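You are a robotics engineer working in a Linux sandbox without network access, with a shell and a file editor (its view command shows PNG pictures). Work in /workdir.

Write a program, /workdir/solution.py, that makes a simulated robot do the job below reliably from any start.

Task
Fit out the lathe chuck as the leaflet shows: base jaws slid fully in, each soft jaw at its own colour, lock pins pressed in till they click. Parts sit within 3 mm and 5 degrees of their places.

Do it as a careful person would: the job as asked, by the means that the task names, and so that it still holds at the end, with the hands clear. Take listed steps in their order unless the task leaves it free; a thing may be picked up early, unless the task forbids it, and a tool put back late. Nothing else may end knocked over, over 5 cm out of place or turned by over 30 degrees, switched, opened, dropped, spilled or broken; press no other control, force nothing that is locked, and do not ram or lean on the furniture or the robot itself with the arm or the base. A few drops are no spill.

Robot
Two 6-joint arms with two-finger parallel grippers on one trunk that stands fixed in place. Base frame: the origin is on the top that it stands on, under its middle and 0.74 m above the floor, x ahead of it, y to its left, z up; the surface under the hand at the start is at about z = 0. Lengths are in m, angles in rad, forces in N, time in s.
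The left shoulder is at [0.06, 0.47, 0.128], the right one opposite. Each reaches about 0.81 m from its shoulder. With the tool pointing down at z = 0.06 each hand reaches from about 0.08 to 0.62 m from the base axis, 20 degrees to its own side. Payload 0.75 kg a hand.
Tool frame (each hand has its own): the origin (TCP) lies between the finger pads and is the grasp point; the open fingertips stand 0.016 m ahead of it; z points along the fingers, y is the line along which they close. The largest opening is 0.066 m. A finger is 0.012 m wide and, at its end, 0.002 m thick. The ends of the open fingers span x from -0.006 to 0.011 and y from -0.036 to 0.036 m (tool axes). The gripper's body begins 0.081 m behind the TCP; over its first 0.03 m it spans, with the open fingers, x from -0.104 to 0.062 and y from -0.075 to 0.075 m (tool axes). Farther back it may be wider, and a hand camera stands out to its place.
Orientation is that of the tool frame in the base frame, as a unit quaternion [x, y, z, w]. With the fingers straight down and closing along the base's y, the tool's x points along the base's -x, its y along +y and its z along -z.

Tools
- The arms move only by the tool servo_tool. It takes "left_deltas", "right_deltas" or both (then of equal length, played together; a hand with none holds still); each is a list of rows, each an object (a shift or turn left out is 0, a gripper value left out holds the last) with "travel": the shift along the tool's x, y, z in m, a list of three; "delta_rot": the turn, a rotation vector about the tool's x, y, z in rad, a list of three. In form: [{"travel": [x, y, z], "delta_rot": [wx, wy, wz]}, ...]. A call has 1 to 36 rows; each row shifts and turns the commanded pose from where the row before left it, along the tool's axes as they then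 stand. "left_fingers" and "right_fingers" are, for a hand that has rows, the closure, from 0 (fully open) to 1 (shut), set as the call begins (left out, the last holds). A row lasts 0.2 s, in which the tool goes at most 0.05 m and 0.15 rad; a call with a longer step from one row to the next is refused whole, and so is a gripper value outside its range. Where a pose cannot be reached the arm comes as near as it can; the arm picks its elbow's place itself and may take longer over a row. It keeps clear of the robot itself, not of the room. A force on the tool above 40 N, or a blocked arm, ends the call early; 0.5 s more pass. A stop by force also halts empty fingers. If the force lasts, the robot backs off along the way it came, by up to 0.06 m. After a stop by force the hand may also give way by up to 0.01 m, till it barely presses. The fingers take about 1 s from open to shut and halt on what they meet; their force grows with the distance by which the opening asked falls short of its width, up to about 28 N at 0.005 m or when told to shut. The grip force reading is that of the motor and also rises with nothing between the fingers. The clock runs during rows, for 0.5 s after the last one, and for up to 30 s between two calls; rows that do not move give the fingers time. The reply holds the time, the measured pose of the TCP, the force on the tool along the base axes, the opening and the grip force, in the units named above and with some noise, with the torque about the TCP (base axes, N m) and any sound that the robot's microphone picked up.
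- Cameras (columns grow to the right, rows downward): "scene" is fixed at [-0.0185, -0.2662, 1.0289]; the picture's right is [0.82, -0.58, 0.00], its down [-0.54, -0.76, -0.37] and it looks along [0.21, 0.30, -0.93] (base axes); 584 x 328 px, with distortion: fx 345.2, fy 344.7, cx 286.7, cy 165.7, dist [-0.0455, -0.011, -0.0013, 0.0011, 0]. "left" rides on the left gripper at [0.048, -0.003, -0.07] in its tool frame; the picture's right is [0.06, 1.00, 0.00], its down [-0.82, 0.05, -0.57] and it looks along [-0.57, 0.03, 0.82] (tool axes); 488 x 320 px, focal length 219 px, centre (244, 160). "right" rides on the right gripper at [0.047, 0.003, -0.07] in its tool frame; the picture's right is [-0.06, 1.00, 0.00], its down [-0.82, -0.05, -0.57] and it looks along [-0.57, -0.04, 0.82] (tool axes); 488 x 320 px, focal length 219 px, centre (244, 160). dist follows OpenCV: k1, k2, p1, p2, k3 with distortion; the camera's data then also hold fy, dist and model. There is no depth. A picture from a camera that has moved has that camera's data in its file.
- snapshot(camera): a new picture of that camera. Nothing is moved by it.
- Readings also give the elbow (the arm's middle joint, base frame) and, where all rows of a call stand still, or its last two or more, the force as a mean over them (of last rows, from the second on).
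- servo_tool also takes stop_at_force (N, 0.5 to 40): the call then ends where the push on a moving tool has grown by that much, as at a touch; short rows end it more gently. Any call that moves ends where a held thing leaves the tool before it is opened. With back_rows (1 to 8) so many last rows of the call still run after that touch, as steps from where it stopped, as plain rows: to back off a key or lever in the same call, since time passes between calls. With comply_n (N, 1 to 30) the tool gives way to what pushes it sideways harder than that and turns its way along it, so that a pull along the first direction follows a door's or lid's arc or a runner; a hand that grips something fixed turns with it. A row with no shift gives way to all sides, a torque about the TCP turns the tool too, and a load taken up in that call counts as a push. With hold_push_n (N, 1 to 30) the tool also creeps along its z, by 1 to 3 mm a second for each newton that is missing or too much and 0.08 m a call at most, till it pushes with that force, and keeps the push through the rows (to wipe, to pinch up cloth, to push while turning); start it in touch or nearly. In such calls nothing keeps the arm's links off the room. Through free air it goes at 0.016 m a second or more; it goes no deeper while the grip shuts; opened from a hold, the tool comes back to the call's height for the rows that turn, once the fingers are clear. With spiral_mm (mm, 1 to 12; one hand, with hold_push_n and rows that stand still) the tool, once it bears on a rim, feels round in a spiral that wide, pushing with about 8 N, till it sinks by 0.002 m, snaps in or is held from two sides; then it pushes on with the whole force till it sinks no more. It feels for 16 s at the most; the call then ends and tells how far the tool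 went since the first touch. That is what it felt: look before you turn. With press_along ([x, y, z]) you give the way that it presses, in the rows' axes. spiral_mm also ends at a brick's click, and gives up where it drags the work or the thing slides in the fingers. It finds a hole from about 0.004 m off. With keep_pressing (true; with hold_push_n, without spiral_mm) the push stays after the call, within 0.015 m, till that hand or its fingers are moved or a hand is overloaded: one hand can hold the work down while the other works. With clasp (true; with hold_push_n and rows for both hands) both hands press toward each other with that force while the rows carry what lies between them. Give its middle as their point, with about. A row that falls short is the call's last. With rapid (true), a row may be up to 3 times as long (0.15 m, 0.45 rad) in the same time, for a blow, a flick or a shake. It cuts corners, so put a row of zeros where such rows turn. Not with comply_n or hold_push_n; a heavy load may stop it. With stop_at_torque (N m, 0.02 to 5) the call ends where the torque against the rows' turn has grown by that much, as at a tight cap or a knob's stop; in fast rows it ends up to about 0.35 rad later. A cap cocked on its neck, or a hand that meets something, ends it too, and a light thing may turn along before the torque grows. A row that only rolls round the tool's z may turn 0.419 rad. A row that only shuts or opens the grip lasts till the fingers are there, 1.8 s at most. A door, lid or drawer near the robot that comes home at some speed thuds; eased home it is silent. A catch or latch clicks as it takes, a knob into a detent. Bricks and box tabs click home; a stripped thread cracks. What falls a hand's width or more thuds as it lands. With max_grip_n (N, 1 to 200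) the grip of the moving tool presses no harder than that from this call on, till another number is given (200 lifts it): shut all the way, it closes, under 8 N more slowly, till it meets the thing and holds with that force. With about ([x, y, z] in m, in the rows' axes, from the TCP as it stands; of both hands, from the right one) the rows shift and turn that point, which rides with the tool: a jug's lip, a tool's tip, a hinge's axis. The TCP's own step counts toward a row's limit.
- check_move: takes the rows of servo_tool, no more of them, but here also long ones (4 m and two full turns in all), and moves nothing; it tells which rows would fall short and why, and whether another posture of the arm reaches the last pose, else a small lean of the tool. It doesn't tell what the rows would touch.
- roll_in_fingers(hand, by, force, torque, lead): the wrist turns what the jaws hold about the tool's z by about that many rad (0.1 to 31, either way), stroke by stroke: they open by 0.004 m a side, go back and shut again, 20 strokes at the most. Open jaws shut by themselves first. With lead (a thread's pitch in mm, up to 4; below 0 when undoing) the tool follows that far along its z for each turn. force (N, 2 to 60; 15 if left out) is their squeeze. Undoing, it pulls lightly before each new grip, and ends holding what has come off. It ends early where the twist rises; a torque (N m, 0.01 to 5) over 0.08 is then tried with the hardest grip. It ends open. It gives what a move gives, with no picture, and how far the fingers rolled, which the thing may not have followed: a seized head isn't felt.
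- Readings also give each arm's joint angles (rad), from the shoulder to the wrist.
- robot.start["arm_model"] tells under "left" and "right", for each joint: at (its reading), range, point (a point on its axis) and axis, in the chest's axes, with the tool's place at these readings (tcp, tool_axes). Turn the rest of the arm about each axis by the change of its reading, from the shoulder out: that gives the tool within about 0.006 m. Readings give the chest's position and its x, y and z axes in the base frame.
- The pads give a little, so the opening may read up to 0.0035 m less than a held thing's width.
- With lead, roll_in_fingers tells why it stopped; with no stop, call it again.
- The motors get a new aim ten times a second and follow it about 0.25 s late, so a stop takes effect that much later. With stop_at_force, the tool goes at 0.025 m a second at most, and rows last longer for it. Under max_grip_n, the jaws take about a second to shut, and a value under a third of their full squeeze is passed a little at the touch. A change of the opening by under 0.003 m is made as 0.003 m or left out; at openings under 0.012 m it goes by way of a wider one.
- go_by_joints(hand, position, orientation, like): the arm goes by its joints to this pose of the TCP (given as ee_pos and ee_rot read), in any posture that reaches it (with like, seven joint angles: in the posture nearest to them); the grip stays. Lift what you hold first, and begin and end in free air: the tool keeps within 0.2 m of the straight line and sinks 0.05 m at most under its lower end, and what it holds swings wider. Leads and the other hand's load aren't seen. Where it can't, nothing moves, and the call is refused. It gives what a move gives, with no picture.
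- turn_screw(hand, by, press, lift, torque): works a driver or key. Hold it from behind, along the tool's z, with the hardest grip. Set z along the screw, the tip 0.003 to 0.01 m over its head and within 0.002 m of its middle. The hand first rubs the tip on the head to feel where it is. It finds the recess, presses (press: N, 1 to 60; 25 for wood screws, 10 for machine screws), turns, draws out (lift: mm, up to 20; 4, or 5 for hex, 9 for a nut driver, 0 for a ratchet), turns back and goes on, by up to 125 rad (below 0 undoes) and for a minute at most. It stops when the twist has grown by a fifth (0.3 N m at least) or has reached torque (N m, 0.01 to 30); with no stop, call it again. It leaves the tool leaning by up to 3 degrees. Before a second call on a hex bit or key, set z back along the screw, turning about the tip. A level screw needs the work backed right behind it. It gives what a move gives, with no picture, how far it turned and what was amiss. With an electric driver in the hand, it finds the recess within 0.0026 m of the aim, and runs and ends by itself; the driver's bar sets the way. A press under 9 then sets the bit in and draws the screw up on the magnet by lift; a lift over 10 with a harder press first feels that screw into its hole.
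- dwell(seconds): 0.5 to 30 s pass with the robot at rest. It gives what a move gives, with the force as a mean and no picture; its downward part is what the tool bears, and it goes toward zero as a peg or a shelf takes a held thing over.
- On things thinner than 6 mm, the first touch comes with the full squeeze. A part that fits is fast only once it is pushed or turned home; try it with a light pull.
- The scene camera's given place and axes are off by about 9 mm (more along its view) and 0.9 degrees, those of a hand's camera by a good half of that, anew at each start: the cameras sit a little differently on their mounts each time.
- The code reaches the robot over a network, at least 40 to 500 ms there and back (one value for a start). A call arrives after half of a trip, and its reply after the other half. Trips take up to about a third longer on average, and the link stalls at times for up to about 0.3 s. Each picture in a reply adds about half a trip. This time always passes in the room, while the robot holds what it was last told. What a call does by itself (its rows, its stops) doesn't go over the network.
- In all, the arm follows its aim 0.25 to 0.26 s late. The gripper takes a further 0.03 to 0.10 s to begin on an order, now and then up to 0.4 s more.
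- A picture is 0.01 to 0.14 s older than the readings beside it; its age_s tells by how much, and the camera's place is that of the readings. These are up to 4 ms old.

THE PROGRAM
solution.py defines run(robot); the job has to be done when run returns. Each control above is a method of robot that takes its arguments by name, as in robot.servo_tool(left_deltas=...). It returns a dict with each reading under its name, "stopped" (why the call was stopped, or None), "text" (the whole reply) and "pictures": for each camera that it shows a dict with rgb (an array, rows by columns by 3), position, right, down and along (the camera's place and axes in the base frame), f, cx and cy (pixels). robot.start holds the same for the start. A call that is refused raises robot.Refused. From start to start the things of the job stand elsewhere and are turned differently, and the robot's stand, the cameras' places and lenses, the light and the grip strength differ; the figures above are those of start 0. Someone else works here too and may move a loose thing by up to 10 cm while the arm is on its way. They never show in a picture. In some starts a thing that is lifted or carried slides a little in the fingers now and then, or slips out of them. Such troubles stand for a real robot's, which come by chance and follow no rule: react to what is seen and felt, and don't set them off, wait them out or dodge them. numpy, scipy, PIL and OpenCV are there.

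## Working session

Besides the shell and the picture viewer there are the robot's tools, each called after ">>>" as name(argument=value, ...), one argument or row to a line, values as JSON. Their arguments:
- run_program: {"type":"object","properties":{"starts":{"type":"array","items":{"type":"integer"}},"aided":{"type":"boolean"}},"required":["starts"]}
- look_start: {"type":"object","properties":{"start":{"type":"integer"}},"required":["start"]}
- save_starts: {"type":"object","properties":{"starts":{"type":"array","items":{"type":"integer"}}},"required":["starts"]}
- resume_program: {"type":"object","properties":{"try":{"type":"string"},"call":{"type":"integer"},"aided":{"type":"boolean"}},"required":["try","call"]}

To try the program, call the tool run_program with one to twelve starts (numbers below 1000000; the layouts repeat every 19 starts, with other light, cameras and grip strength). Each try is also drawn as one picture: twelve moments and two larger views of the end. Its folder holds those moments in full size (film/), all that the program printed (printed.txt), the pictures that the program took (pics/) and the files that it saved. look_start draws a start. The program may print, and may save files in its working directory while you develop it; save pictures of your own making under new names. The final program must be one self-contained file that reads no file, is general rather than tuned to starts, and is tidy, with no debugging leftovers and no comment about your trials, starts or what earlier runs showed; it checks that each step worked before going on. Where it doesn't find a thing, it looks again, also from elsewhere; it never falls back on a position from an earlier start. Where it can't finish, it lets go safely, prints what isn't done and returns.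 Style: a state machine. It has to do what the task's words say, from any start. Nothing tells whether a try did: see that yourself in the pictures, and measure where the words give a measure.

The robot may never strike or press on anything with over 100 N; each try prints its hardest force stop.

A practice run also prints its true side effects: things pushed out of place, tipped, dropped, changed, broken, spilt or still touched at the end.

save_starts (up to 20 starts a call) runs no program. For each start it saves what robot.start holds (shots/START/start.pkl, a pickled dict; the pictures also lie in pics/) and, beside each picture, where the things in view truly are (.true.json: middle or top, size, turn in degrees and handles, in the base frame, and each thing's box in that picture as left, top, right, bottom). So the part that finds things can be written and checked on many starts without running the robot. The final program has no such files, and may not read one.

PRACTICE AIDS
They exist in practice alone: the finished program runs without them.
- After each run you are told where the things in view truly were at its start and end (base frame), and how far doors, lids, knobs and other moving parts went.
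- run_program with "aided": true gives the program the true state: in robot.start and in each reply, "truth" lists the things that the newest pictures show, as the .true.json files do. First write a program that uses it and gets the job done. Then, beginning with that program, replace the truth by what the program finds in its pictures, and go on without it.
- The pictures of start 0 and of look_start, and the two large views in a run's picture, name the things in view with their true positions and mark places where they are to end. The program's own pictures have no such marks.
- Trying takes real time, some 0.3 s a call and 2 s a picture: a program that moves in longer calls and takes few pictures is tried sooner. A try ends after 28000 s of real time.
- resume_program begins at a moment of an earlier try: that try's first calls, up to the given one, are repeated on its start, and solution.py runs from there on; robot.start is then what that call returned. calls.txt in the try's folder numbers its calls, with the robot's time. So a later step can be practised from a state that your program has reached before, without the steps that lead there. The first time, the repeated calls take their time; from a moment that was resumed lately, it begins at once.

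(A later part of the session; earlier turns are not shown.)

```bash
cd /workdir; cat src/i_place.py src/j_job.py
```

```text
# ---------------------------------------------------------------- moving and looking around

BENCH = grid(np.arange(-0.05, 0.54, 0.025), np.arange(-0.55, 0.56, 0.025), [0.01])


class Workplace:
    """The arms and what is known of their surroundings."""

    def __init__(self, robot):
        self.robot = robot
        self.arms = [Arm(robot, hand) for hand in SHOULDER]
        self.fixtures = fixtures()
        self.chuck = Thing("chuck", CHUCK)
        self.leaflet = Thing("leaflet", leaflet_shape(), leaflet_pose(0.5, 0.0, 0.0))
        self.slots = {}
        self.parts = [Part(kind) for kind in [STAND, STOP, *SOFT_JAWS.values()] + [BASE_JAW] * 3 + [PIN] * 3]

    def obstacles(self, *but):
        things = self.fixtures + [self.chuck, self.leaflet] + self.parts
        return [thing for thing in things if thing.pose is not None and thing not in but]

    def posture(self, arm, tool, opening, room, *but):
        """Joint angles for a pose of the tool, if it is in reach and has that much room."""
        joints = inverse(arm.hand, tool)
        if allowed(joints) and clearance(arm.hand, joints, opening, self.obstacles(*but)) >= room:
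            return joints
        return None

    def travel(self, arm, joints, opening=None):
        load = None if arm.load is None else carry(arm.hold, np.vstack([arm.load.corners, arm.load.shape.points[::6]]))
        path = find_path(arm.hand, arm.joints, joints, max(arm.opening, opening or 0), self.obstacles(arm.load), load)
        if path is None:
            raise Setback("there is no clear way for the %s arm" % arm.hand)
        if not arm.follow(path, opening):
            raise Setback("the %s arm was stopped on its way" % arm.hand)

    def park(self, arm):
        joints = inverse(arm.hand, pose((0.27, arm.side * 0.5, 0.26), facing(0)))
        if np.abs(joints - arm.joints).max() > 0.1:
            self.travel(arm, joints)

    def use(self, arm):
        """Gets the other arm out of the way."""
        self.park(self.arms[1 - self.arms.index(arm)])

    def look(self, arm):
        return View(arm, self.robot.snapshot(camera=arm.hand)["pictures"][arm.hand])

    def take_stock(self, view):
        loose = [part for part in self.parts if part.seat is None and part is not view.arm.load]
        return take_stock(view, loose, [thing for thing in self.obstacles(*loose) if thing.name != "far bench"])

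    def viewpoints(self, arm, point, distances, pitches, room):
        """Postures from which the camera has this point in view."""
        found = []
        for distance, pitch, yaw in grid(distances, pitches, np.arange(0, 360, 20)):
            tool = looking(arm, point, distance, facing(yaw * DEG, pitch * DEG))
            found.append(self.posture(arm, tool, FULL_OPENING, room))
        return [joints for joints in found if joints is not None]

    # ---- calibration

    def find_own_fingers(self, arm):
        mounts = [find_mount(View(arm, self.robot.start["pictures"][arm.hand]))]
        for x in (0.3, 0.2, 0.36):
            if len(mounts) > 1 and max(merit for _, merit in mounts) > 0.8:
                break
            self.travel(arm, inverse(arm.hand, pose((x, arm.side * 0.36, 0.2), facing(-arm.side * 60 * DEG))), FULL_OPENING)
            mounts.append(find_mount(self.look(arm)))
        arm.mount = arm.finger_mount = max(mounts, key=lambda pair: pair[1])[0]

    def first_sight(self, arm):
        """Looks over the middle of the bench until the chuck is seen."""
        places = [(0.25, 0.04), (0.22, 0.14), (0.25, -0.08), (0.35, 0.05), (0.15, 0.0), (0.25, 0.25), (0.25, -0.2)]
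        for x, y in places:
            postures = self.viewpoints(arm, np.array([x, y, CHUCK_HEIGHT]), [0.27], [0, 15], 50 * MM)
            if postures:
                self.travel(arm, min(postures, key=lambda joints: norm(joints - arm.joints)))
                found = find_chuck(self.look(arm))
                if found:
                    self.chuck.pose = pose((*found[0][:2, 3], CHUCK_HEIGHT), rot_z(heading(found[0])))
                    self.slots = found[1]
                    return
        raise Setback("the chuck is not in sight")

    def sight_chuck(self, arm, sightings):
        """Views the chuck from postures that differ as much as they can."""
        postures = self.viewpoints(arm, self.chuck.pose[:3, 3], [0.16, 0.2], [-12, 0, 15, 30], 35 * MM)
        postures = [joints for joints in postures if abs(joints[5]) < 2.4]
        visited, seen = [arm.joints], 0
        while postures and seen < 6 and len(visited) < 12:
            weights = np.array([2, 2, 2, 1.5, 1.5, 0.4])
            novelty = [min(norm((joints - other) * weights) for other in visited) for joints in postures]
            visited.append(postures.pop(int(np.argmax(novelty))))
            self.travel(arm, visited[-1])
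            view = self.look(arm)
            found = find_chuck(view)
            if found:
                seen += 1
                sightings.append((view, inv(view.camera) @ found[0]))
                self.chuck.pose = calibrate(sightings, self.chuck.pose)
        if seen < 3:
            raise Setback("the %s camera does not make out the chuck" % arm.hand)

    def survey_views(self, arm, weights, distance=0.3, least=4):
        """Yields views until hardly any place on the bench that has a weight has not been in one."""
        postures, shown = [], []
        for x, y, yaw, pitch in grid(np.arange(0.01, 0.52, 0.07), arm.side * np.arange(-0.1, 0.5, 0.08),
                                     np.arange(0, 360, 60), [-15, 0]):
            tool = looking(arm, np.array([x, y, 0]), distance, facing(yaw * DEG, pitch * DEG))
            joints = self.posture(arm, tool, FULL_OPENING, 30 * MM)
            if joints is not None:
                camera = tool @ arm.mount
                x, y, depth = carry(inv(camera), BENCH).T
                open_part = (np.abs(x) < 0.95 * depth) & (y > -0.64 * depth) & (y < -0.27 * depth)
                between = (np.abs(x) < 0.22 * depth) & (y > -0.64 * depth) & (y < 0.2 * depth)
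                visible = (open_part | between) & (np.hypot(np.hypot(x, y), depth) < 1.4 * distance)
                for thing in (self.chuck, self.fixtures[0]):
                    local = inv(thing.pose)
                    visible[visible] = ~thing.shape.hides(carry(local, camera[:3, 3]), carry(local, BENCH[visible]), 8 * MM)
                postures.append(joints)
                shown.append(visible)
        weights = weights.copy()
        while postures:
            gains = np.array(shown) @ weights
            best = int(np.argmax(gains / (4 + np.linalg.norm(np.array(postures) - arm.joints, axis=1))))
            if gains[best] < least:
                return
            self.use(arm)
            self.travel(arm, postures[best], FULL_OPENING)
            weights[shown[best]] = 0
            yield self.look(arm)

    def views_of(self, arm, point, count):
        """Yields close views of a point, each from another side."""
        postures, visited = self.viewpoints(arm, point, [0.14], [0, 20], 25 * MM), []
        while postures and len(visited) < count:
            merit = [min([norm(joints - other) for other in visited] + [1.5]) - 0.3 * norm(joints - arm.joints)
                     for joints in postures]
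            visited.append(postures.pop(int(np.argmax(merit))))
            self.use(arm)
            self.travel(arm, visited[-1], FULL_OPENING)
            yield self.look(arm)

    def chuck_drift(self, view, *held):
        """How far the chuck lies, in this view, from where the calibration has it."""
        others = [part for part in self.parts if part.seat] + list(held)
        return view.fit(CHUCK, self.chuck.pose, spreads(0.5, 0.12), (3, 2, 1.5), others) @ inv(self.chuck.pose)


# ---------------------------------------------------------------- the job, as a state machine

PATIENCE = 10
HOME = 1.4 * MM
FEELERS = np.array([(0, 0), (0, 0), (1.8, 0), (-1.8, 0), (0, 1.5), (0, -1.5), (3.5, 0), (-3.5, 0), (0, 3), (0, -3)]) * MM
UP = np.array([0.0, 0.0, 1.0])


class Job(Workplace):
    """Each state is a method that does one thing, checks it, and returns the next state."""

    def __init__(self, robot):
        super().__init__(robot)
        self.steps = []
        self.arm, self.seat, self.move = self.arms[0], None, None
        self.drift = np.eye(4)
        self.inspected = False

    # ---- finding things

    def get_bearings(self):
        left, right = self.arms
        self.find_own_fingers(right)
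        self.park(right)
        self.find_own_fingers(left)
        self.first_sight(left)
        sightings = []
        for arm in self.arms:
            self.use(arm)
            self.sight_chuck(arm, sightings)
        self.steps = chuck_seats(self.chuck.pose, self.slots)
        return self.survey

    def survey(self):
        views = []
        x, y, _ = BENCH.T
        for arm in self.arms[::-1]:
            for view in self.survey_views(arm, 1.0 * ((y * arm.side > -0.01) & (np.abs(y) < 0.46) & (x > -0.01) & (x < 0.46))):
                self.take_stock(view)
                views.append(view)
        leaflet = find_leaflet(views, self.chuck.pose)
        if leaflet is not None:
            self.leaflet.pose = leaflet
        return self.choose

    def search(self):
        """Looks for a part around where it last was, and then all over the bench."""
        part = min((part for part in self.parts if part.pose is None), key=lambda part: part.searches)
        part.searches += 1
        if part.last_place is not None and part.searches < 3:
            weights = np.exp(-0.5 * np.sum((BENCH - part.last_place)[:, :2] ** 2, axis=1) / 0.09 ** 2)
            arms = sorted(self.arms, key=lambda arm: norm(SHOULDER[arm.hand] - part.last_place))
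        else:
            weights = np.ones(len(BENCH))
            arms = self.arms if part.kind in (STOP, BASE_JAW) else self.arms[::-1]
        for arm in arms:
            for view in self.survey_views(arm, weights, 0.28 if part.searches % 2 else 0.22, 1.5):
                self.take_stock(view)
                if part.pose is not None:
                    part.searches = 0
                    return self.choose
        return self.choose

    # ---- deciding

    def choose(self):
        step = next((step for step in self.steps if not all(seat.done for seat in step)), None)
        if step is None:
            return self.finish if self.inspected else self.inspect
        seats = [seat for seat in step if not seat.done and seat.setbacks < PATIENCE]
        self.inspected, self.move = False, None
        for self.seat in seats:
            if self.seat.part:
                return self.press if self.seat.kind is PIN else self.push_home
        kinds = [seat.kind for seat in seats]
        if any(part.pose is None and part.searches < (4 if part.kind in kinds else 1) for part in self.parts):
            return self.search
        plans = []
        for seat in seats:
            parts = [part for part in self.parts if part.kind is seat.kind and not part.seat and part.pose is not None]
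            moves = [direct_move(self.arms, part, seat, self.obstacles(part)) for part in parts]
            if moves and min(move.cost for move in moves) > AWKWARD:
                moves += [relay_move(self.arms, part, seat, self.obstacles(part)) for part in parts]
            plans += [(seat, move) for move in sorted(moves, key=lambda move: move.cost)[:1] if move.cost < np.inf]
        if not plans:
            return self.finish
        self.seat, self.move = max(plans, key=lambda plan: plan[1].cost)
        self.arm = self.move.take.arm
        return self.approach

    # ---- taking a part

    def approach(self):
        _, part, take, _ = self.move
        self.stand_off(take)
        part.sharpness = 0.0
        if part not in self.take_stock(self.look(self.arm)):
            part.lose(part.last_place if part.pose is None else part.middle)
            raise Setback("the %s is not where it was" % part.name)
        start = min(part.kind.spins(part.pose), key=lambda start: norm(pose_step(inv(take.start) @ start)[3:]))
        self.move = self.move._replace(take=best_take(self.arm, take.hold, start, self.obstacles(part)))
        if self.move.take.cost == np.inf or norm(pose_step(inv(take.start) @ start) / spreads(15, 15)) > 1:
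            return self.choose
        return self.grasp

    def stand_off(self, take):
        self.use(take.arm)
        self.travel(take.arm, inverse(take.arm.hand, backed(take.start @ inv(take.hold.pose), STANDOFF)), FULL_OPENING)

    def close_on(self, take):
        arm, tool = take.arm, take.start @ inv(take.hold.pose)
        arm.line(backed(tool, 0.6 * STANDOFF), opening=take.opening)
        arm.settle(backed(tool, 0.6 * STANDOFF), 1.2 * MM)
        if arm.line(tool, 5 * MM, stop_at_force=20):
            arm.settle(tool, 0.9 * MM)
        if norm(arm.tool[:3, 3] - tool[:3, 3]) > 4 * MM:
            raise Setback("the fingers met something on their way down")
        arm.set_opening(0)
        if abs(arm.opening - take.hold.width) > 4 * MM:
            raise Setback("the fingers did not close on the part")
        arm.hold = centred(inv(arm.tool) @ take.start, take.hold.pose)

    def grasp(self):
        _, part, take, _ = self.move
        self.close_on(take)
        self.arm.load, part.pose = part, None
        if not self.arm.line(shifted(self.arm.tool, LIFT * UP), 9 * MM):
            raise Setback("the %s did not come up" % part.name)
        return self.bring

    # ---- placing it

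    def tool_for(self, shift):
        """The tool's pose that has the held part that far from its goal."""
        return self.drift @ shifted(self.move.put.goal, shift) @ inv(self.arm.hold)

    def check_load(self):
        if self.arm.opening < self.move.take.hold.width - 5 * MM:
            raise Setback("the %s has slipped out" % self.arm.load.name)

    def sight_load(self):
        """Sees how the part lies in the fingers, and where its seat is."""
        arm, seat = self.arm, self.move.put.seat
        self.check_load()
        view = self.look(arm)
        arm.hold = find_held(view, arm.load.kind, arm.hold)
        if seat is self.seat:
            held = Thing(arm.load.name, arm.load.shape, view.tool @ arm.hold)
            self.drift = self.chuck_drift(view, held)
            if seat.under:
                self.judge(view, seat.under, self.drift, held)

    def bring(self):
        arm, seat = self.arm, self.move.put.seat
        self.drift = np.eye(4)
        joints = inverse(arm.hand, self.tool_for(seat.way_in[0]))
        if joints is None:
            raise Setback("%s is out of reach" % seat.name)
        self.travel(arm, joints)
        self.sight_load()
        arm.line(self.tool_for(seat.way_in[1] + seat.play()), 8 * MM)
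        self.sight_load()
        return self.insert

    def insert(self):
        """Takes the part in by stages. Where it is held up, it is drawn back; the next try aims a little aside."""
        arm, (_, seat, goal) = self.arm, self.move.put
        outward = unit(seat.way_in[-2] - seat.way_in[-1]) if seat.kind is not BASE_JAW or seat is not self.seat else seat.pose[:3, 0]
        first, second = FEELERS[seat.setbacks % len(FEELERS)]
        aside = seat.play() + second * goal[:3, 1] + first * (goal[:3, 0] if outward[2] > 0.5 else UP / 2)
        arm.settle(self.tool_for(seat.way_in[1] + aside), 0.6 * MM)
        for index, shift in enumerate(seat.way_in[2:], 3):
            last = index == len(seat.way_in)
            target = self.tool_for(shift + (seat.play() if last else aside))
            if seat.kind is PIN and seat is self.seat:
                forces, leeway = [0], 7 if last else 3
            else:
                forces, leeway = ([2 if outward[2] > 0.5 else 4, 6], 1.5) if last else ([0, 3], 3)
            for force in forces:
                arm.push(target, -force * outward, 3 * MM, stop_at_force=20)
                self.check_load()
                short = (arm.tool - target)[:3, 3] @ outward
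                if short < leeway * MM:
                    break
            if short > max(leeway, 3) * MM:
                back = (self.tool_for(seat.way_in[1]) - arm.tool)[:3, 3] @ outward
                arm.line(shifted(arm.tool, (back + 3 * MM) * outward), 5 * MM, free=False)
                raise Setback("%s is blocked" % seat.name)
        return self.release

    def let_go(self, arm):
        arm.set_opening(min(arm.opening + RELEASE + 2 * MM, FULL_OPENING))
        arm.load = None
        arm.line(backed(arm.tool, 0.55 * STANDOFF), 6 * MM)
        arm.line(backed(arm.tool, 0.45 * STANDOFF), opening=FULL_OPENING)

    def release(self):
        _, part, _, put = self.move
        if put.seat is self.seat:
            part.pose, part.seat, self.seat.part = inv(self.drift) @ self.arm.tool @ self.arm.hold, self.seat, part
        else:
            part.pose, part.sharpness = put.goal, 0.0
        self.let_go(self.arm)
        if part.seat:
            return self.check
        self.take_stock(self.look(self.arm))
        return self.choose

    def press(self):
        seat = self.seat
        arm, tool = best_press(self.arms, seat.pose[:3, 3] + seat.play() + PIN_HEAD * UP, self.obstacles(seat.part))
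        if arm is None:
            raise Setback("%s cannot be reached" % seat.name)
        self.arm = arm
        self.use(arm)
        self.travel(arm, inverse(arm.hand, shifted(tool, 55 * MM * UP)), 0)
        above = shifted(tool, (seat.part.pose[2, 3] - seat.pose[2, 3] + 6 * MM) * UP)
        arm.line(above, 8 * MM)
        arm.settle(above, 0.7 * MM)
        clicks = arm.clicks
        for force in (2, 7, 12, 20, 28):
            arm.push(tool, -force * (UP + 0.1 * seat.pose[:3, 0]), 3 * MM)
            proud = arm.tool[2, 3] - tool[2, 3]
            if proud < -3 * MM or (arm.clicks > clicks and force > 7):
                break
        arm.line(shifted(tool, 25 * MM * UP), 6 * MM)
        arm.line(shifted(tool, 55 * MM * UP), opening=FULL_OPENING)
        seat.clicked = seat.clicked or arm.clicks > clicks or abs(proud) < 2 * MM
        return self.check

    def push_home(self):
        """Takes hold of a jaw that stands out of its slot, and slides it all the way in."""
        seat, part = self.seat, self.seat.part
        found = takes(self.arms, part.kind, part.pose, self.obstacles(part))
        if not found:
            raise Setback("%s cannot be reached" % seat.name)
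        self.arm = found[0].arm
        self.stand_off(found[0])
        self.close_on(found[0])
        self.arm.push(seat.pose @ inv(self.arm.hold), -(4 + seat.setbacks) * seat.pose[:3, 0], 3 * MM, stop_at_force=25)
        self.let_go(self.arm)
        return self.check

    # ---- checking

    def judge(self, view, seat, drift, *held):
        """Notes how a seat's part sits, if the view shows it."""
        part = seat.part
        others = [Thing(thing.name, thing.shape, drift @ thing.pose) for thing in [self.chuck] + self.parts
                  if thing is self.chuck or thing.seat and thing is not part] + list(held)
        start = shifted(seat.pose, seat.play()) if seat.kind is PIN else seat.pose
        frame, sure = find_seated(view, seat.kind, drift @ start, others)
        if sure < 0.45:
            return False
        part.pose = inv(drift) @ frame
        x, _, z = carry(inv(seat.pose), part.pose[:3, 3])
        seat.done = seat.clicked and z < 3.5 * MM if seat.kind is PIN else seat.kind is STOP or x < HOME
        if seat.kind in SOFT_JAWS.values():
            seat.under.part.pose = shifted(seat.under.pose, max(x, 0) * seat.pose[:3, 0])
        return True

    def check(self):
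        seat, was = self.seat, self.seat.part.pose
        for view in itertools.chain([self.look(self.arm)], self.views_of(self.arm, seat.pose[:3, 3], 2)):
            if self.judge(view, seat, self.chuck_drift(view)):
                if not seat.done and norm(seat.part.pose[:3, 3] - was[:3, 3]) < 5 * MM and seat.kind is not PIN:
                    seat.setbacks += 1
                return self.choose
        seat.part.lose(seat.pose[:3, 3])
        raise Setback("%s is not in its place" % seat.name)

    def inspect(self):
        """Looks over the finished chuck once more."""
        unseen = self.steps[0] + self.steps[2] + self.steps[3]
        for view in self.views_of(self.arm, self.chuck.pose[:3, 3] + 30 * MM * UP, 4):
            drift = self.chuck_drift(view)
            unseen = [seat for seat in unseen if not self.judge(view, seat, drift)]
            if not unseen:
                break
        self.inspected = True
        return self.choose

    # ---- setbacks and the end

    def recover(self):
        arm = self.arm
        part = arm.load
        if part and arm.opening > self.move.take.hold.width - 5 * MM:
            return self.bring if self.seat.setbacks < PATIENCE else self.finish
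        if part:
            arm.load, place = None, (arm.tool @ arm.hold)[:3, 3]
            part.lose(place)
            if self.move.put.seat is self.seat and norm(place - self.seat.pose[:3, 3]) < 75 * MM:
                part.pose, part.seat, self.seat.part = self.seat.pose, self.seat, part
                arm.line(backed(arm.tool, 0.4 * STANDOFF), 6 * MM)
                arm.line(backed(arm.tool, 0.4 * STANDOFF), opening=FULL_OPENING)
                return self.check
        if clearance(arm.hand, arm.joints, FULL_OPENING, self.obstacles()) < 5 * MM or arm.tool[2, 3] < 50 * MM:
            self.let_go(arm)
        return self.choose if self.steps else self.get_bearings

    def finish(self):
        for arm in self.arms:
            self.park(arm)
        missing = [seat.name for step in self.steps for seat in step if not seat.done]
        print("Not done: %s." % ", ".join(missing) if missing else "The chuck is fitted out.")
        return None


def centred(seen, planned):
    """The hold that results when the fingers close on a part: squared up and centred between them."""
    step = pose_step(seen @ inv(planned))
    return step_pose(step * [1, 0, 1, 0, 1, 0]) @ planned
```

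```bash
cd /workdir; cat dev/log.py dev/off.py dev/v.py dev/p2.py
```

```text
import pickle, time, sys
np.set_printoptions(precision=1, suppress=True, linewidth=190)
LOG=[]; TAG=['']; CALLS=[0]; VERB=[1]
class Counting:
    def __init__(s,r): s.r=r; s.start=r.start; s.Refused=r.Refused
    def __getattr__(s,n):
        f=getattr(s.r,n)
        def g(**k):
            rep=f(**k); CALLS[0]+=1
            extra=[l for l in rep['text'].split('\n') if l and not l.startswith(('left_','right_','chest','clock','left joints','right joints'))] if n!='snapshot' else []
            if extra: print('      #',CALLS[0],' '.join(extra)[:260])
            return rep
        return g
def look(self,arm):
    rep=self.robot.snapshot(camera=arm.hand); pic=rep['pictures'][arm.hand]
    e=dict(i=len(LOG),tag=TAG[0],hand=arm.hand,pic=pic,reading=arm.reading.copy(),opening=arm.opening,offsets=arm.offsets.copy(),mount=arm.mount.copy(),truth=rep.get('truth'),clock=arm.reply['clock'],
           load=arm.load and arm.load.name,hold=None if arm.hold is None else arm.hold.copy(),chuck=self.chuck.pose,slots=self.slots,parts=[(p.name,None if p.pose is None else p.pose.copy(),p.seat and p.seat.name) for p in self.parts],leaflet=self.leaflet.pose,call=CALLS[0],
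           seat=self.seat and self.seat.name,part=self.move and self.parts.index(self.move.part))
    LOG.append(e); pickle.dump(e,open('views.pkl','ab'))
    return View(arm,pic)
Workplace.look=look
ARMKEYS=('offsets','mount','finger_mount','aim','sag','doubt')
def dump(J):
    d=dict(arms=[{k:copy.deepcopy(getattr(a,k)) for k in ARMKEYS} for a in J.arms],chuck=J.chuck.pose,slots=J.slots,leaflet=J.leaflet.pose,
           parts=[(p.pose,p.sharpness,p.seat and p.seat.name) for p in J.parts],places=[p.last_place for p in J.parts],done=[(s.done,s.clicked) for st in J.steps for s in st],last=[{k:v for k,v in a.reply.items() if k!='pictures'} for a in J.arms])
    pickle.dump(d,open(f'state{CALLS[0]}.pkl','wb'))
def restore(J,d):
    for a,v in zip(J.arms,d['arms']): a.__dict__.update(v)
    J.chuck.pose,J.slots,J.leaflet.pose=d['chuck'],d['slots'],d['leaflet']; J.steps=chuck_seats(J.chuck.pose,J.slots); seats=[s for st in J.steps for s in st]
    for s,dn in zip(seats,d['done']): s.done,s.clicked=dn if type(dn)==tuple else (dn,False)
    for p,pl in zip(J.parts,d.get('places',[])): p.last_place=pl
    for p,(T,sh,sn) in zip(J.parts,d['parts']):
        p.pose,p.sharpness=T,sh
        if sn: p.seat=[s for s in seats if s.name==sn][0]; p.seat.part=p
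S1=spreads(1,1)
def pitch_of(T): return np.degrees(np.arctan2(T[2,0],-T[2,2]))
_sl=Job.sight_load
def sight_load(self):
    h=self.arm.hold; r=_sl(self); g=self.move.put.goal
    print('    sight',len(LOG)-1,'hold',pose_step(inv(h)@self.arm.hold)/S1,'drift',(pose_step(inv(g)@self.drift@g)/S1)[:3]); return r
Job.sight_load=sight_load
_judge=Job.judge
def judge(self,view,seat,drift,*h):
    r=_judge(self,view,seat,drift,*h); print('    judge',len(LOG)-1,seat.name,r,carry(inv(seat.pose),seat.part.pose[:3,3])/MM if r else '',seat.done); return r
Job.judge=judge
_follow=Arm.follow; JOB=[None]
def follow(self,path,opening=None,free=True,**k):
    T0=self.tool; r=_follow(self,path,opening,free,**k); J=JOB[0]
    if not free:
        want=forward(self.hand,path[-1]); seat=J.move.put.seat if J.move else J.seat
        at=carry(inv(J.drift@seat.pose),(self.tool@self.hold)[:3,3] if TAG[0]!='press' else carry(self.tool,[0.0035,0,0.016])-[0,0,PIN_HEAD])
        print('    push',CALLS[0],'from',carry(inv(J.drift@seat.pose),(T0@self.hold)[:3,3])/MM if TAG[0]=='insert' else '','at',at/MM,'miss',(self.tool[:3,3]-want[:3,3])/MM,'F',np.array(self.reply[self.hand+'_ft_force']),'w %.1f'%(self.opening/MM))
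    return r
Arm.follow=follow
def drive(robot,resume=None):
    if resume:
        robot.start['pictures']={h:dict(position=[0,0,0],right=[1,0,0],down=[0,1,0],along=[0,0,1]) for h in SHOULDER}
        d=pickle.load(open(resume,'rb')); CALLS[0]=int(resume.split('state')[-1][:-4])
        robot.start.update({k:v for k,v in max(d['last'],key=lambda r:r['clock']).items() if k not in robot.start})
    J=JOB[0]=Job(Counting(robot)); state=J.get_bearings; notes=[]; out=sys.stdout; sys.stdout=open('log.txt','w',buffering=1)
    if resume: restore(J,d); state=J.choose
    try:
      while state:
        TAG[0]=state.__name__; t0=time.process_time(); now=lambda:f"{CALLS[0]} v{len(LOG)} t={max(a.reply['clock'] for a in J.arms):.0f}"
        if TAG[0]=='choose': dump(J)
        if TAG[0] in ('search','press','push_home','inspect','recover','finish'): print(now(),TAG[0],J.seat and J.seat.name)
        if TAG[0] in ('search','push_home'): notes.append(TAG[0])
        try: nxt=state()
        except (Setback,robot.Refused) as e:
            print(now(),'SETBACK in',TAG[0],e); notes.append(f'[{CALLS[0]} {TAG[0]}: {e}]'[:90]); nxt=J.recover
            if J.seat: J.seat.setbacks+=1
            if sum(n[0]=='[' for n in notes)>14: break
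        if TAG[0]=='choose' and nxt and nxt.__name__=='approach':
            m=J.move; print(f"{now()} {J.seat.name}{'' if m.put.seat is J.seat else ' RELAY'}: {m.take.arm.hand} cost {m.cost:.1f} {m.take.cost:.1f}+{m.put.cost:.1f} pitch {-pitch_of(m.take.start@inv(m.take.hold.pose)):.0f}>{-pitch_of(m.put.goal@inv(m.take.hold.pose)):.0f} cpu {time.process_time()-t0:.1f}")
            if m.put.seat is not J.seat: notes.append('relay')
        if TAG[0]=='grasp': a=J.arm; print('    grasp w %.1f'%(a.opening/MM),pose_step(a.hold@inv(J.move.take.hold.pose))/S1)
        state=nxt
    finally:
        sys.stdout=out; print(''.join('+' if s.done else '-' for st in J.steps for s in st),*notes)
# offline helpers: loads the src parts
import glob,pickle,json,sys,time
for _f in sorted(glob.glob('/workdir/src/[a-z]_*.py')): exec(compile(open(_f).read(),_f,'exec'))
np.set_printoptions(precision=2, suppress=True, linewidth=190)
class FakeRobot:
    def __init__(s,start): s.start=start
def arms_of(start):
    r=FakeRobot(start); return {h:Arm(r,h) for h in ('left','right')}
def shot(n): return pickle.load(open(f'/workdir/shots/{n}/start.pkl','rb'))
def draw(v,items=(),sc=2,box=None,gm=0.8,text='',mask=False,at=None):
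    im=(255*np.clip(v.rgb[:,:,::-1],0,1)**gm).astype(np.uint8); im=cv2.resize(im,None,fx=sc,fy=sc,interpolation=cv2.INTER_CUBIC); c=None
    if mask:
        for k in cv2.findContours(np.uint8(v.fingers),cv2.RETR_LIST,cv2.CHAIN_APPROX_NONE)[0]: cv2.polylines(im,[np.int32((k+.5)*sc)],True,(255,0,255),1)
    for it,col in zip(items,itertools.cycle([(0,255,0),(0,255,255),(255,0,255),(255,255,0)])):
        s,T=it[:2]; _,uv,_=v.outline(s,T,it[2] if len(it)>2 else (),masked=len(s.firsts)>0); uv=(uv+.5)*sc-.5
        for u in uv:
            if np.abs(u).max()<1e4: cv2.circle(im,(int(u[0]*16),int(u[1]*16)),12,col,-1,cv2.LINE_AA,4)
        if c is None and len(uv): c=(uv.min(0)+uv.max(0))/2
    if box:
        c=np.array(im.shape[1::-1])/2 if c is None else c
        if at is not None: c=v.project(at)*sc
        c=np.clip(c,box/2,np.array(im.shape[1::-1])-box/2); im=im[int(c[1]-box/2):int(c[1]-box/2)+box,int(c[0]-box/2):int(c[0]-box/2)+box]
    im=im[::-1,::-1].copy(); cv2.putText(im,text,(3,14),0,0.5,(0,0,255),1,cv2.LINE_AA); return im
def sheet(ims,cols,out='/workdir/view/a.png'):
    ims=list(ims)
    while len(ims)%cols: ims.append(np.zeros_like(ims[0]))
    cv2.imwrite(out,np.vstack([np.hstack(ims[i:i+cols]) for i in range(0,len(ims),cols)]))
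def entries(run):
    out=[]
    with open(f'/workdir/runs/{run}/views.pkl','rb') as f:
        while True:
            try: out.append(pickle.load(f))
            except EOFError: return out
class A0: pass
def view_of(e,cal=None):
    a=A0(); a.hand=e['hand']; a.reading=e['reading']; a.opening=e['opening']; a.offsets,a.mount=cal[a.hand] if cal else (e['offsets'],e['mount']); v=View(a,e['pic']); v.e=e; return v
def dataset(run,tags):
    end=pickle.load(open(f'/workdir/runs/{run}/end.pkl','rb')); return [view_of(e,end['cal']) for e in entries(run) if e['tag'] in tags],end
RUNS=['010_start0']+['011_start%d'%n for n in (1,4,5,13,16,17)]
KINDS={k.name:k for k in [STAND,STOP,BASE_JAW,PIN,*SOFT_JAWS.values()]}
def show(run,idx,cols=3,sc=1,overlay=True,box=None):
    E=entries(run); ims=[]
    for i in idx:
        e=E[i]; v=view_of(e); items=[]
        if overlay:
            th=[Thing(p[0],KINDS[p[0]].shape,p[1]) for p in e['parts'] if p[1] is not None]
            if e['load']: th=[Thing('l',KINDS[e['load']].shape,v.tool@e['hold'])]+th
            if e['chuck'] is not None: th.append(Thing('c',CHUCK,e['chuck']))
            items=[(t.shape,t.pose,[o for o in th if o is not t]) for t in th if carry(inv(v.camera),t.pose[:3,3])[2]>0.02]
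        ims.append(draw(v,items,sc,box,text=f"{i} {e['tag']} {e.get('seat') or ''}",at=carry(v.tool,[0,0,0.025]) if box else None))
    sheet(ims,cols)
def job_from(path):
    exec(open('/workdir/dev/log.py').read().split("ARMKEYS=")[0].split("def look(")[0],globals())
    g=open('/workdir/dev/log.py').read(); exec(g[g.index('def restore('):g.index('S1=spreads')],globals())
    d=pickle.load(open(f'/workdir/runs/{path}.pkl','rb')); st=dict(max(d['last'],key=lambda r:r['clock'])); st['pictures']={h:dict(position=[0,0,0],right=[1,0,0],down=[0,1,0],along=[0,0,1]) for h in SHOULDER}
    J=Job(FakeRobot(st)); restore(J,d); return J
exec(open('/workdir/dev/off.py').read())
a=sys.argv; o=dict(x.split('=') for x in a[3:])
show(a[1],[int(x) for x in a[2].split(',')],int(o.get('cols',3)),float(o.get('sc',1)),o.get('ov','1')=='1',int(o['box']) if 'box' in o else None)
exec(open('/workdir/dev/off.py').read())
def tname(k): return {'work stop':'brass work stop','pin stand':'black pin stand'}.get(k.name,k.name)
for r in RUNS:
    V,end=dataset(r,('survey','close')); tr=end['truth']; t0=time.time()
    lf=find_leaflet([v for v in V if v.e['tag']=='survey'],end['chuck']); tl=[t for t in tr if t['name']=='leaflet']
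    print(r,'leaflet',None if lf is None else (lf[:2,3]/MM,round(heading(lf)/DEG)),[(t['centre'][:2],t['yaw']+90) for t in tl],round(time.time()-t0,1))
    fx=fixtures(); known=fx[:2]+fx[3:]+[Thing('chuck',CHUCK,end['chuck']),Thing('l',leaflet_shape(),lf)]
    parts=[Part(k) for k in [STAND,STOP,*SOFT_JAWS.values()]+[BASE_JAW]*3+[PIN]*3]; line=''
    for v in V:
        before=[p.pose for p in parts]; sh=take_stock(v,parts,known); err=''
        for p,b in zip(parts,before):
            if p.pose is None:
                if b is not None: err+=f'(lost {p.name})'
                continue
            if p not in sh: continue
            c=p.middle; t=min((t for t in tr if t['name']==tname(p.kind)),key=lambda t:norm(t['centre']-c)); d=(c-t['centre'])/MM
            T=p.pose; dy=wrap((np.arctan2(T[1,2],T[0,2])+np.pi if p.kind is PIN else heading(T))-t['yaw']*DEG)/DEG
            if p.kind is STAND: dy=(dy+90)%180-90
            if p.kind in (STOP,PIN): dy=0
            if norm(d[:2])>15 or abs(dy)>8: err+=f'({v.e["i"]} {p.name} {norm(d[:2]):.0f} {dy:.0f})'
        line+=f' {sum(p.pose is not None for p in parts)}{err}'
    print('   ',line,round(time.time()-t0))
```

```bash
cd /workdir; ls runs/015_start2; cut -c1-220 runs/015_start2/log.txt | head -150
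```

```text
calls.txt
film
film.png
log.txt
pics
printed.txt
solution.py
state121.pkl
state150.pkl
state176.pkl
state184.pkl
state187.pkl
state197.pkl
state206.pkl
state216.pkl
state218.pkl
state222.pkl
state224.pkl
state232.pkl
state241.pkl
state254.pkl
state264.pkl
state66.pkl
state70.pkl
state93.pkl
views.pkl
66 v30 t=172 search the work stop
70 v31 t=188 the work stop: left cost 0.5 0.2+0.2 pitch -0>-0 cpu 0.8
    grasp w 19.2 [-0.4  0.   0.4  0.  -0.2  0. ]
    sight 32 hold [-0.6 -0.2 -0.   0.1 -0.2 -0. ] drift [-0.1 -0.2 -0.2]
    sight 33 hold [-0.3 -0.1  0.4 -0.   0.2 -0. ] drift [ 0.  -0.3 -0.2]
    push 88 from [-0.5 -0.1 21.8] at [-0.1  0.4 11.1] miss [ 0.  -0.4  0.1] F [-2.   2.1 -2.8] w 19.2
    push 89 from [-0.1  0.4 11.1] at [0.2 0.2 0.4] miss [ 0.2 -1.   2.9] F [-0.1 -1.5  0.2] w 19.2
    judge 34 the work stop True [ 0.1  0.3 -0.1] True
93 v35 t=227 the base jaw at blue: left cost 2.4 0.5+1.9 pitch 15>15 cpu 1.1
    grasp w 21.1 [0.4 0.  0.4 0.  0.1 0. ]
    sight 36 hold [ 0.2 -0.5  0.2 -0.1 -0.1  0.1] drift [-0. -0.  0.]
    sight 37 hold [ 0.  -0.  -0.2 -0.2  0.1 -0.1] drift [-0. -0.  0.]
    push 113 from [66.7  0.6  3.5] at [50.8 -0.8  2.6] miss [-0.8 -0.2  0.1] F [ 1.6 -2.2 -3.2] w 21.1
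    push 114 from [50.8 -0.8  2.6] at [50.8 -0.9  0.3] miss [-0.9 -0.2  1.5] F [-1.8  1.7 -4.6] w 21.1
    push 115 from [50.8 -0.9  0.3] at [38.  -1.  -0.3] miss [-0.8 -0.4  0.3] F [ 0.7 -1.7 -5.2] w 21.1
    push 116 from [38.  -1.  -0.3] at [19.3 -0.9 -0.4] miss [-1.1  0.2 -0.1] F [-0.5  0.7 -4.8] w 21.1
    push 117 from [19.3 -0.9 -0.4] at [ 0.5 -0.6 -0.2] miss [ 2.5 -5.2  2.8] F [  7.5 -12.9 -12.4] w 21.1
    judge 38 the base jaw at blue True [-0.4  0.1  0.1] True
121 v39 t=275 the base jaw at red: left cost 1.1 0.1+0.9 pitch 0>-0 cpu 0.5
    grasp w 21.1 [0.7 0.  0.2 0.  0.  0. ]
    sight 40 hold [ 0.9 -0.4 -4.6 -0.  -3.4  0.1] drift [0. 0. 0.]
    sight 41 hold [-0.2 -0.  -0.2 -0.1  1.3 -0. ] drift [ 0.2 -0.2 -0. ]
    push 141 from [67.7 -1.   3.3] at [54.8  0.4  1.9] miss [-3.7 -0.7 -0.6] F [-2.1  1.7 -3.1] w 21.1
    push 142 from [54.8  0.4  1.9] at [43.5 -0.7  2.7] miss [-15.8  -5.3  -0.9] F [-5.7  0.5 -2.2] w 21.1
    push 143 from [43.5 -0.7  2.7] at [49.3 -0.3 -0.1] miss [1.6 0.2 1.1] F [ 0.2  3.4 -3.8] w 21.1
    push 144 from [49.3 -0.3 -0.1] at [37.7 -0.4 -0. ] miss [0.3 0.2 0.6] F [-2.   2.1 -2.3] w 21.1
    push 145 from [37.7 -0.4 -0. ] at [18.5 -0.5  0.1] miss [1.5 0.3 0.4] F [-1.2  2.5 -2.4] w 21.1
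    push 146 from [18.5 -0.5  0.1] at [-1.7  0.2  0.4] miss [-28.3 -11.   -1.2] F [-11.3   2.    0.3] w 21.1
    judge 42 the base jaw at red True [ 0.1  0.2 -0.1] True
150 v43 t=329 the base jaw at green: left cost 1.3 0.2+0.9 pitch -0>-0 cpu 0.1
    grasp w 21.1 [ 0.2  0.  -0.1  0.   0.1  0. ]
    sight 44 hold [ 0.2 -0.3 -0.2  0.2  0.1  0.2] drift [-0.  0.  0.]
    sight 45 hold [-0.1 -0.   0.6 -0.1 -1.6 -0.1] drift [ 0.1 -0.1  0. ]
    push 171 from [67.4  0.5  2.3] at [51.6 -0.8  3.8] miss [1.  0.1 1.3] F [-1.6  1.8 -3.4] w 21.1
    push 172 from [51.6 -0.8  3.8] at [51.  -0.8  0.4] miss [ 0.7 -0.4  1.5] F [-1.   0.5 -3.9] w 21.1
      # 173 stopped in row 7 (left hand): the held thing left the tool; the commanded pose is now the measured one
    push 173 from [51.  -0.8  0.4] at [37.1 -2.1  3.8] miss [ 1.1 -1.6  4.4] F [-1.9  2.5 -0.3] w 0.0
173 v46 t=370 SETBACK in insert the base jaw has slipped out
173 v46 t=370 recover the base jaw at green
    judge 46 the base jaw at green False  False
176 v47 t=373 SETBACK in check the base jaw at green is not in its place
176 v47 t=373 recover the base jaw at green
176 v47 t=373 search the base jaw at green
184 v51 t=387 the base jaw at green: left cost 1.4 0.1+0.9 pitch -0>-0 cpu 0.1
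187 v52 t=397 the base jaw at green: left cost 0.9 0.1+0.9 pitch 0>-0 cpu 0.1
194 v53 t=407 SETBACK in grasp the fingers did not close on the part
    grasp w 30.8 [  8.1  -0.4  -0.4  -2.2   0.2 179.9]
194 v53 t=407 recover the base jaw at green
197 v53 t=412 the base jaw at green: left cost 0.9 0.1+0.9 pitch 0>-0 cpu 0.1
203 v54 t=421 SETBACK in grasp the fingers did not close on the part
    grasp w 30.4 [  8.1  -0.4  -0.4  -2.2   0.2 179.9]
203 v54 t=421 recover the base jaw at green
206 v54 t=426 the base jaw at green: left cost 0.9 0.1+0.9 pitch 0>-0 cpu 0.1
213 v55 t=437 SETBACK in grasp the fingers did not close on the part
    grasp w 30.6 [  8.1  -0.4  -0.4  -2.2   0.2 179.9]
213 v55 t=437 recover the base jaw at green
216 v55 t=442 the base jaw at green: left cost 0.9 0.1+0.9 pitch 0>-0 cpu 0.1
218 v56 t=443 SETBACK in approach the base jaw is not where it was
218 v56 t=443 recover the base jaw at green
218 v56 t=443 search the base jaw at green
222 v58 t=450 the base jaw at green: left cost 1.0 0.1+0.9 pitch 0>-0 cpu 0.1
224 v59 t=454 the base jaw at green: left cost 0.9 0.1+0.9 pitch 0>-0 cpu 0.1
229 v60 t=462 SETBACK in grasp the fingers did not close on the part
    grasp w 30.2 [  8.1  -0.4  -0.4  -2.2   0.2 179.9]
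229 v60 t=462 recover the base jaw at green
232 v60 t=467 the base jaw at green: left cost 0.9 0.1+0.9 pitch 0>-0 cpu 0.1
238 v61 t=476 SETBACK in grasp the fingers did not close on the part
    grasp w 30.4 [  8.1  -0.4  -0.4  -2.2   0.2 179.9]
238 v61 t=476 recover the base jaw at green
241 v61 t=481 the base jaw at green: left cost 0.9 0.1+0.9 pitch 0>-0 cpu 0.1
251 v62 t=495 SETBACK in grasp the fingers did not close on the part
    grasp w 30.6 [  8.1  -0.4  -0.4  -2.2   0.2 179.9]
251 v62 t=495 recover the base jaw at green
254 v62 t=500 the base jaw at green: left cost 0.9 0.1+0.9 pitch 0>-0 cpu 0.1
261 v63 t=510 SETBACK in grasp the fingers did not close on the part
    grasp w 30.8 [  8.1  -0.4  -0.4  -2.2   0.2 179.9]
261 v63 t=510 recover the base jaw at green
264 v63 t=516 finish the base jaw at green
Not done: the base jaw at green, the red soft jaw, the green soft jaw, the blue soft jaw, the lock pin at red, the lock pin at green, the lock pin at blue.
```

```bash
cd /workdir; cut -c1-200 runs/015_start5/log.txt | head -150
```

```text
64 v30 t=167 the work stop: left cost 0.9 0.1+0.7 pitch -8>-8 cpu 0.4
    grasp w 19.3 [-0.3  0.   0.2  0.  -0.1  0. ]
    sight 31 hold [-0.1 -0.  -0.8  0.1  0.4 -0. ] drift [-0.4 -0.6  0.2]
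    sight 32 hold [-0.2 -0.   0.7  0.  -0.5  0. ] drift [-0.2 -0.8 -0. ]
    push 80 from [-0.7  0.3 24.5] at [ 0.8 -0.  11.5] miss [-0.7  0.   0.5] F [-0.3 -0.5 -3.7] w 19.3
    push 81 from [ 0.8 -0.  11.5] at [ 0.7 -0.1  0.4] miss [-0.9 -1.   3.8] F [ 0.5 -2.8 -2.8] w 19.3
    judge 33 the work stop True [0.1 0.  0. ] True
85 v34 t=207 the base jaw at blue: left cost 7.8 3.2+4.0 pitch 37>38 cpu 0.7
      # 93 stopped in row 6 (left hand): the held thing left the tool; the commanded pose is now the measured one
93 v35 t=230 SETBACK in grasp the base jaw did not come up
    grasp w 0.0 [-0.6  0.  -0.4  0.  -0.   0. ]
93 v35 t=230 recover the base jaw at blue
93 v35 t=230 search the base jaw at blue
95 v36 t=234 the base jaw at blue: left cost 7.4 3.3+4.0 pitch 37>38 cpu 0.7
      # 102 stopped in row 7 (left hand): the held thing left the tool; the commanded pose is now the measured one
102 v37 t=248 SETBACK in grasp the base jaw did not come up
    grasp w 0.0 [-0.6  0.  -0.3  0.   0.   0. ]
102 v37 t=248 recover the base jaw at blue
102 v37 t=248 search the base jaw at blue
104 v38 t=252 the base jaw at blue: left cost 7.4 3.3+4.0 pitch 37>38 cpu 0.6
    grasp w 21.0 [ 0.   0.  -0.   0.   0.1  0. ]
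      # 111 stopped in row 5 (left hand): the held thing left the tool; the commanded pose is now the measured one
111 v39 t=267 SETBACK in bring the left arm was stopped on its way
111 v39 t=267 recover the base jaw at blue
111 v39 t=267 search the base jaw at blue
113 v40 t=271 the base jaw at blue: left cost 6.4 2.3+4.0 pitch 38>38 cpu 0.6
115 v41 t=277 the base jaw at blue: left cost 6.6 2.6+4.0 pitch 37>38 cpu 1.1
    grasp w 21.3 [ 0.3  0.  -0.4  0.  -0.   0. ]
    sight 42 hold [-0.2 -0.2  0.1  0.1  0.   0. ] drift [-0.  0.  0.]
    sight 43 hold [0. 0. 0. 0. 0. 0.] drift [-0.1 -0.1 -0. ]
      # 128 stops so far: 1 stopped in row 6 (left hand): the arm was blocked; the commanded pose is now the measured one
      # 129 stops so far: 2 stopped in row 6 (left hand): the arm was blocked; the commanded pose is now the measured one
      # 130 stops so far: 3 stopped in row 6 (left hand): the arm was blocked; the commanded pose is now the measured one
      # 131 stops so far: 3 stopped in row 2 (left hand): the force on the tool changed by as much as was asked; the commanded pose now lies on the row's line, as far along as the tool got
    push 131 from [ 61.1   1.8 -35.3] at [ 62.7   2.  -34.9] miss [  8.  -10.2 -36.4] F [ 2.5 -4.8  1.6] w 21.3
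      # 132 stops so far: 3
    push 132 from [ 62.7   2.  -34.9] at [45.3 -2.2 23.4] miss [-0.7  4.  24.7] F [ 0.9 -0.2 -3.5] w 21.3
      # 133 stops so far: 3
    push 133 from [45.3 -2.2 23.4] at [51.4 -0.3 29.2] miss [-0.7  1.5 31.2] F [ 0.7 -1.6 -3.9] w 21.3
      # 134 stops so far: 3
    push 134 from [51.4 -0.3 29.2] at [37.6  1.1 19.2] miss [ 0.2  2.4 20.6] F [ 2.1 -6.  -3.1] w 21.3
      # 135 stops so far: 3
    push 135 from [37.6  1.1 19.2] at [18.8  1.6 23.3] miss [ 0.   3.7 24.4] F [ 0.   0.2 -4.7] w 21.3
      # 136 stops so far: 3
    push 136 from [18.8  1.6 23.3] at [-7.9 -1.8 19. ] miss [-0.6  4.9 23.2] F [ 0.6 -0.6 -4.3] w 21.3
      # 137 stops so far: 3
      # 138 stops so far: 3
      # 139 stops so far: 3
    judge 44 the base jaw at blue False  False
140 v45 t=340 SETBACK in check the base jaw at blue is not in its place
140 v45 t=340 recover the base jaw at blue
140 v45 t=340 search the base jaw at blue
      # 141 stops so far: 3
      # 142 stops so far: 3
      # 144 stops so far: 3
      # 146 stops so far: 3
      # 148 stops so far: 3
      # 150 stops so far: 3
      # 152 stops so far: 3
      # 153 stops so far: 3
      # 154 stops so far: 3
      # 156 stops so far: 3
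      # 158 stops so far: 3
      # 160 stops so far: 3
      # 162 stops so far: 3
163 v55 t=399 search the base jaw at blue
      # 164 stops so far: 3
      # 165 stops so far: 3
      # 166 stops so far: 3
      # 168 stops so far: 3
      # 170 stops so far: 3
      # 172 stops so far: 3
      # 174 stops so far: 3
      # 176 stops so far: 3
      # 178 stops so far: 3
      # 179 stops so far: 3
      # 181 stops so far: 3
      # 183 stops so far: 3
      # 185 stops so far: 3
      # 187 stops so far: 3
      # 189 stops so far: 3
      # 191 stops so far: 3
      # 192 stops so far: 3
193 v68 t=476 search the base jaw at blue
      # 194 stops so far: 3
      # 196 stops so far: 3
      # 198 stops so far: 3
      # 200 stops so far: 3
      # 202 stops so far: 3
      # 204 stops so far: 3
      # 206 stops so far: 3
      # 208 stops so far: 3
      # 210 stops so far: 3
      # 212 stops so far: 3
      # 214 stops so far: 3
      # 216 stops so far: 3
      # 218 stops so far: 3
      # 220 stops so far: 3
      # 222 stops so far: 3
      # 224 stops so far: 3
      # 226 stops so far: 3
      # 228 stops so far: 3
      # 230 stops so far: 3
      # 232 stops so far: 3
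      # 234 stops so far: 3
      # 235 stops so far: 3
      # 237 stops so far: 3
      # 239 stops so far: 3
      # 241 stops so far: 3
      # 243 stops so far: 3
      # 245 stops so far: 3
      # 247 stops so far: 3
      # 249 stops so far: 3
      # 251 stops so far: 3
      # 253 stops so far: 3
      # 255 stops so far: 3
      # 257 stops so far: 3
      # 259 stops so far: 3
      # 261 stops so far: 3
      # 263 stops so far: 3
      # 265 stops so far: 3
      # 267 stops so far: 3
      # 268 stops so far: 3
      # 270 stops so far: 3
      # 271 stops so far: 3
      # 273 stops so far: 3
      # 275 stops so far: 3
276 v108 t=710 search the base jaw at blue
      # 277 stops so far: 3
      # 278 stops so far: 3
      # 280 stops so far: 3
      # 282 stops so far: 3
      # 284 stops so far: 3
      # 286 stops so far: 3
      # 288 stops so far: 3
      # 290 stops so far: 3
      # 292 stops so far: 3
      # 294 stops so far: 3
      # 296 stops so far: 3
      # 298 stops so far: 3
      # 300 stops so far: 3
      # 302 stops so far: 3
      # 304 stops so far: 3
      # 306 stops so far: 3
      # 308 stops so far: 3
      # 310 stops so far: 3
      # 312 stops so far: 3
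      # 314 stops so far: 3
      # 316 stops so far: 3
      # 318 stops so far: 3
```

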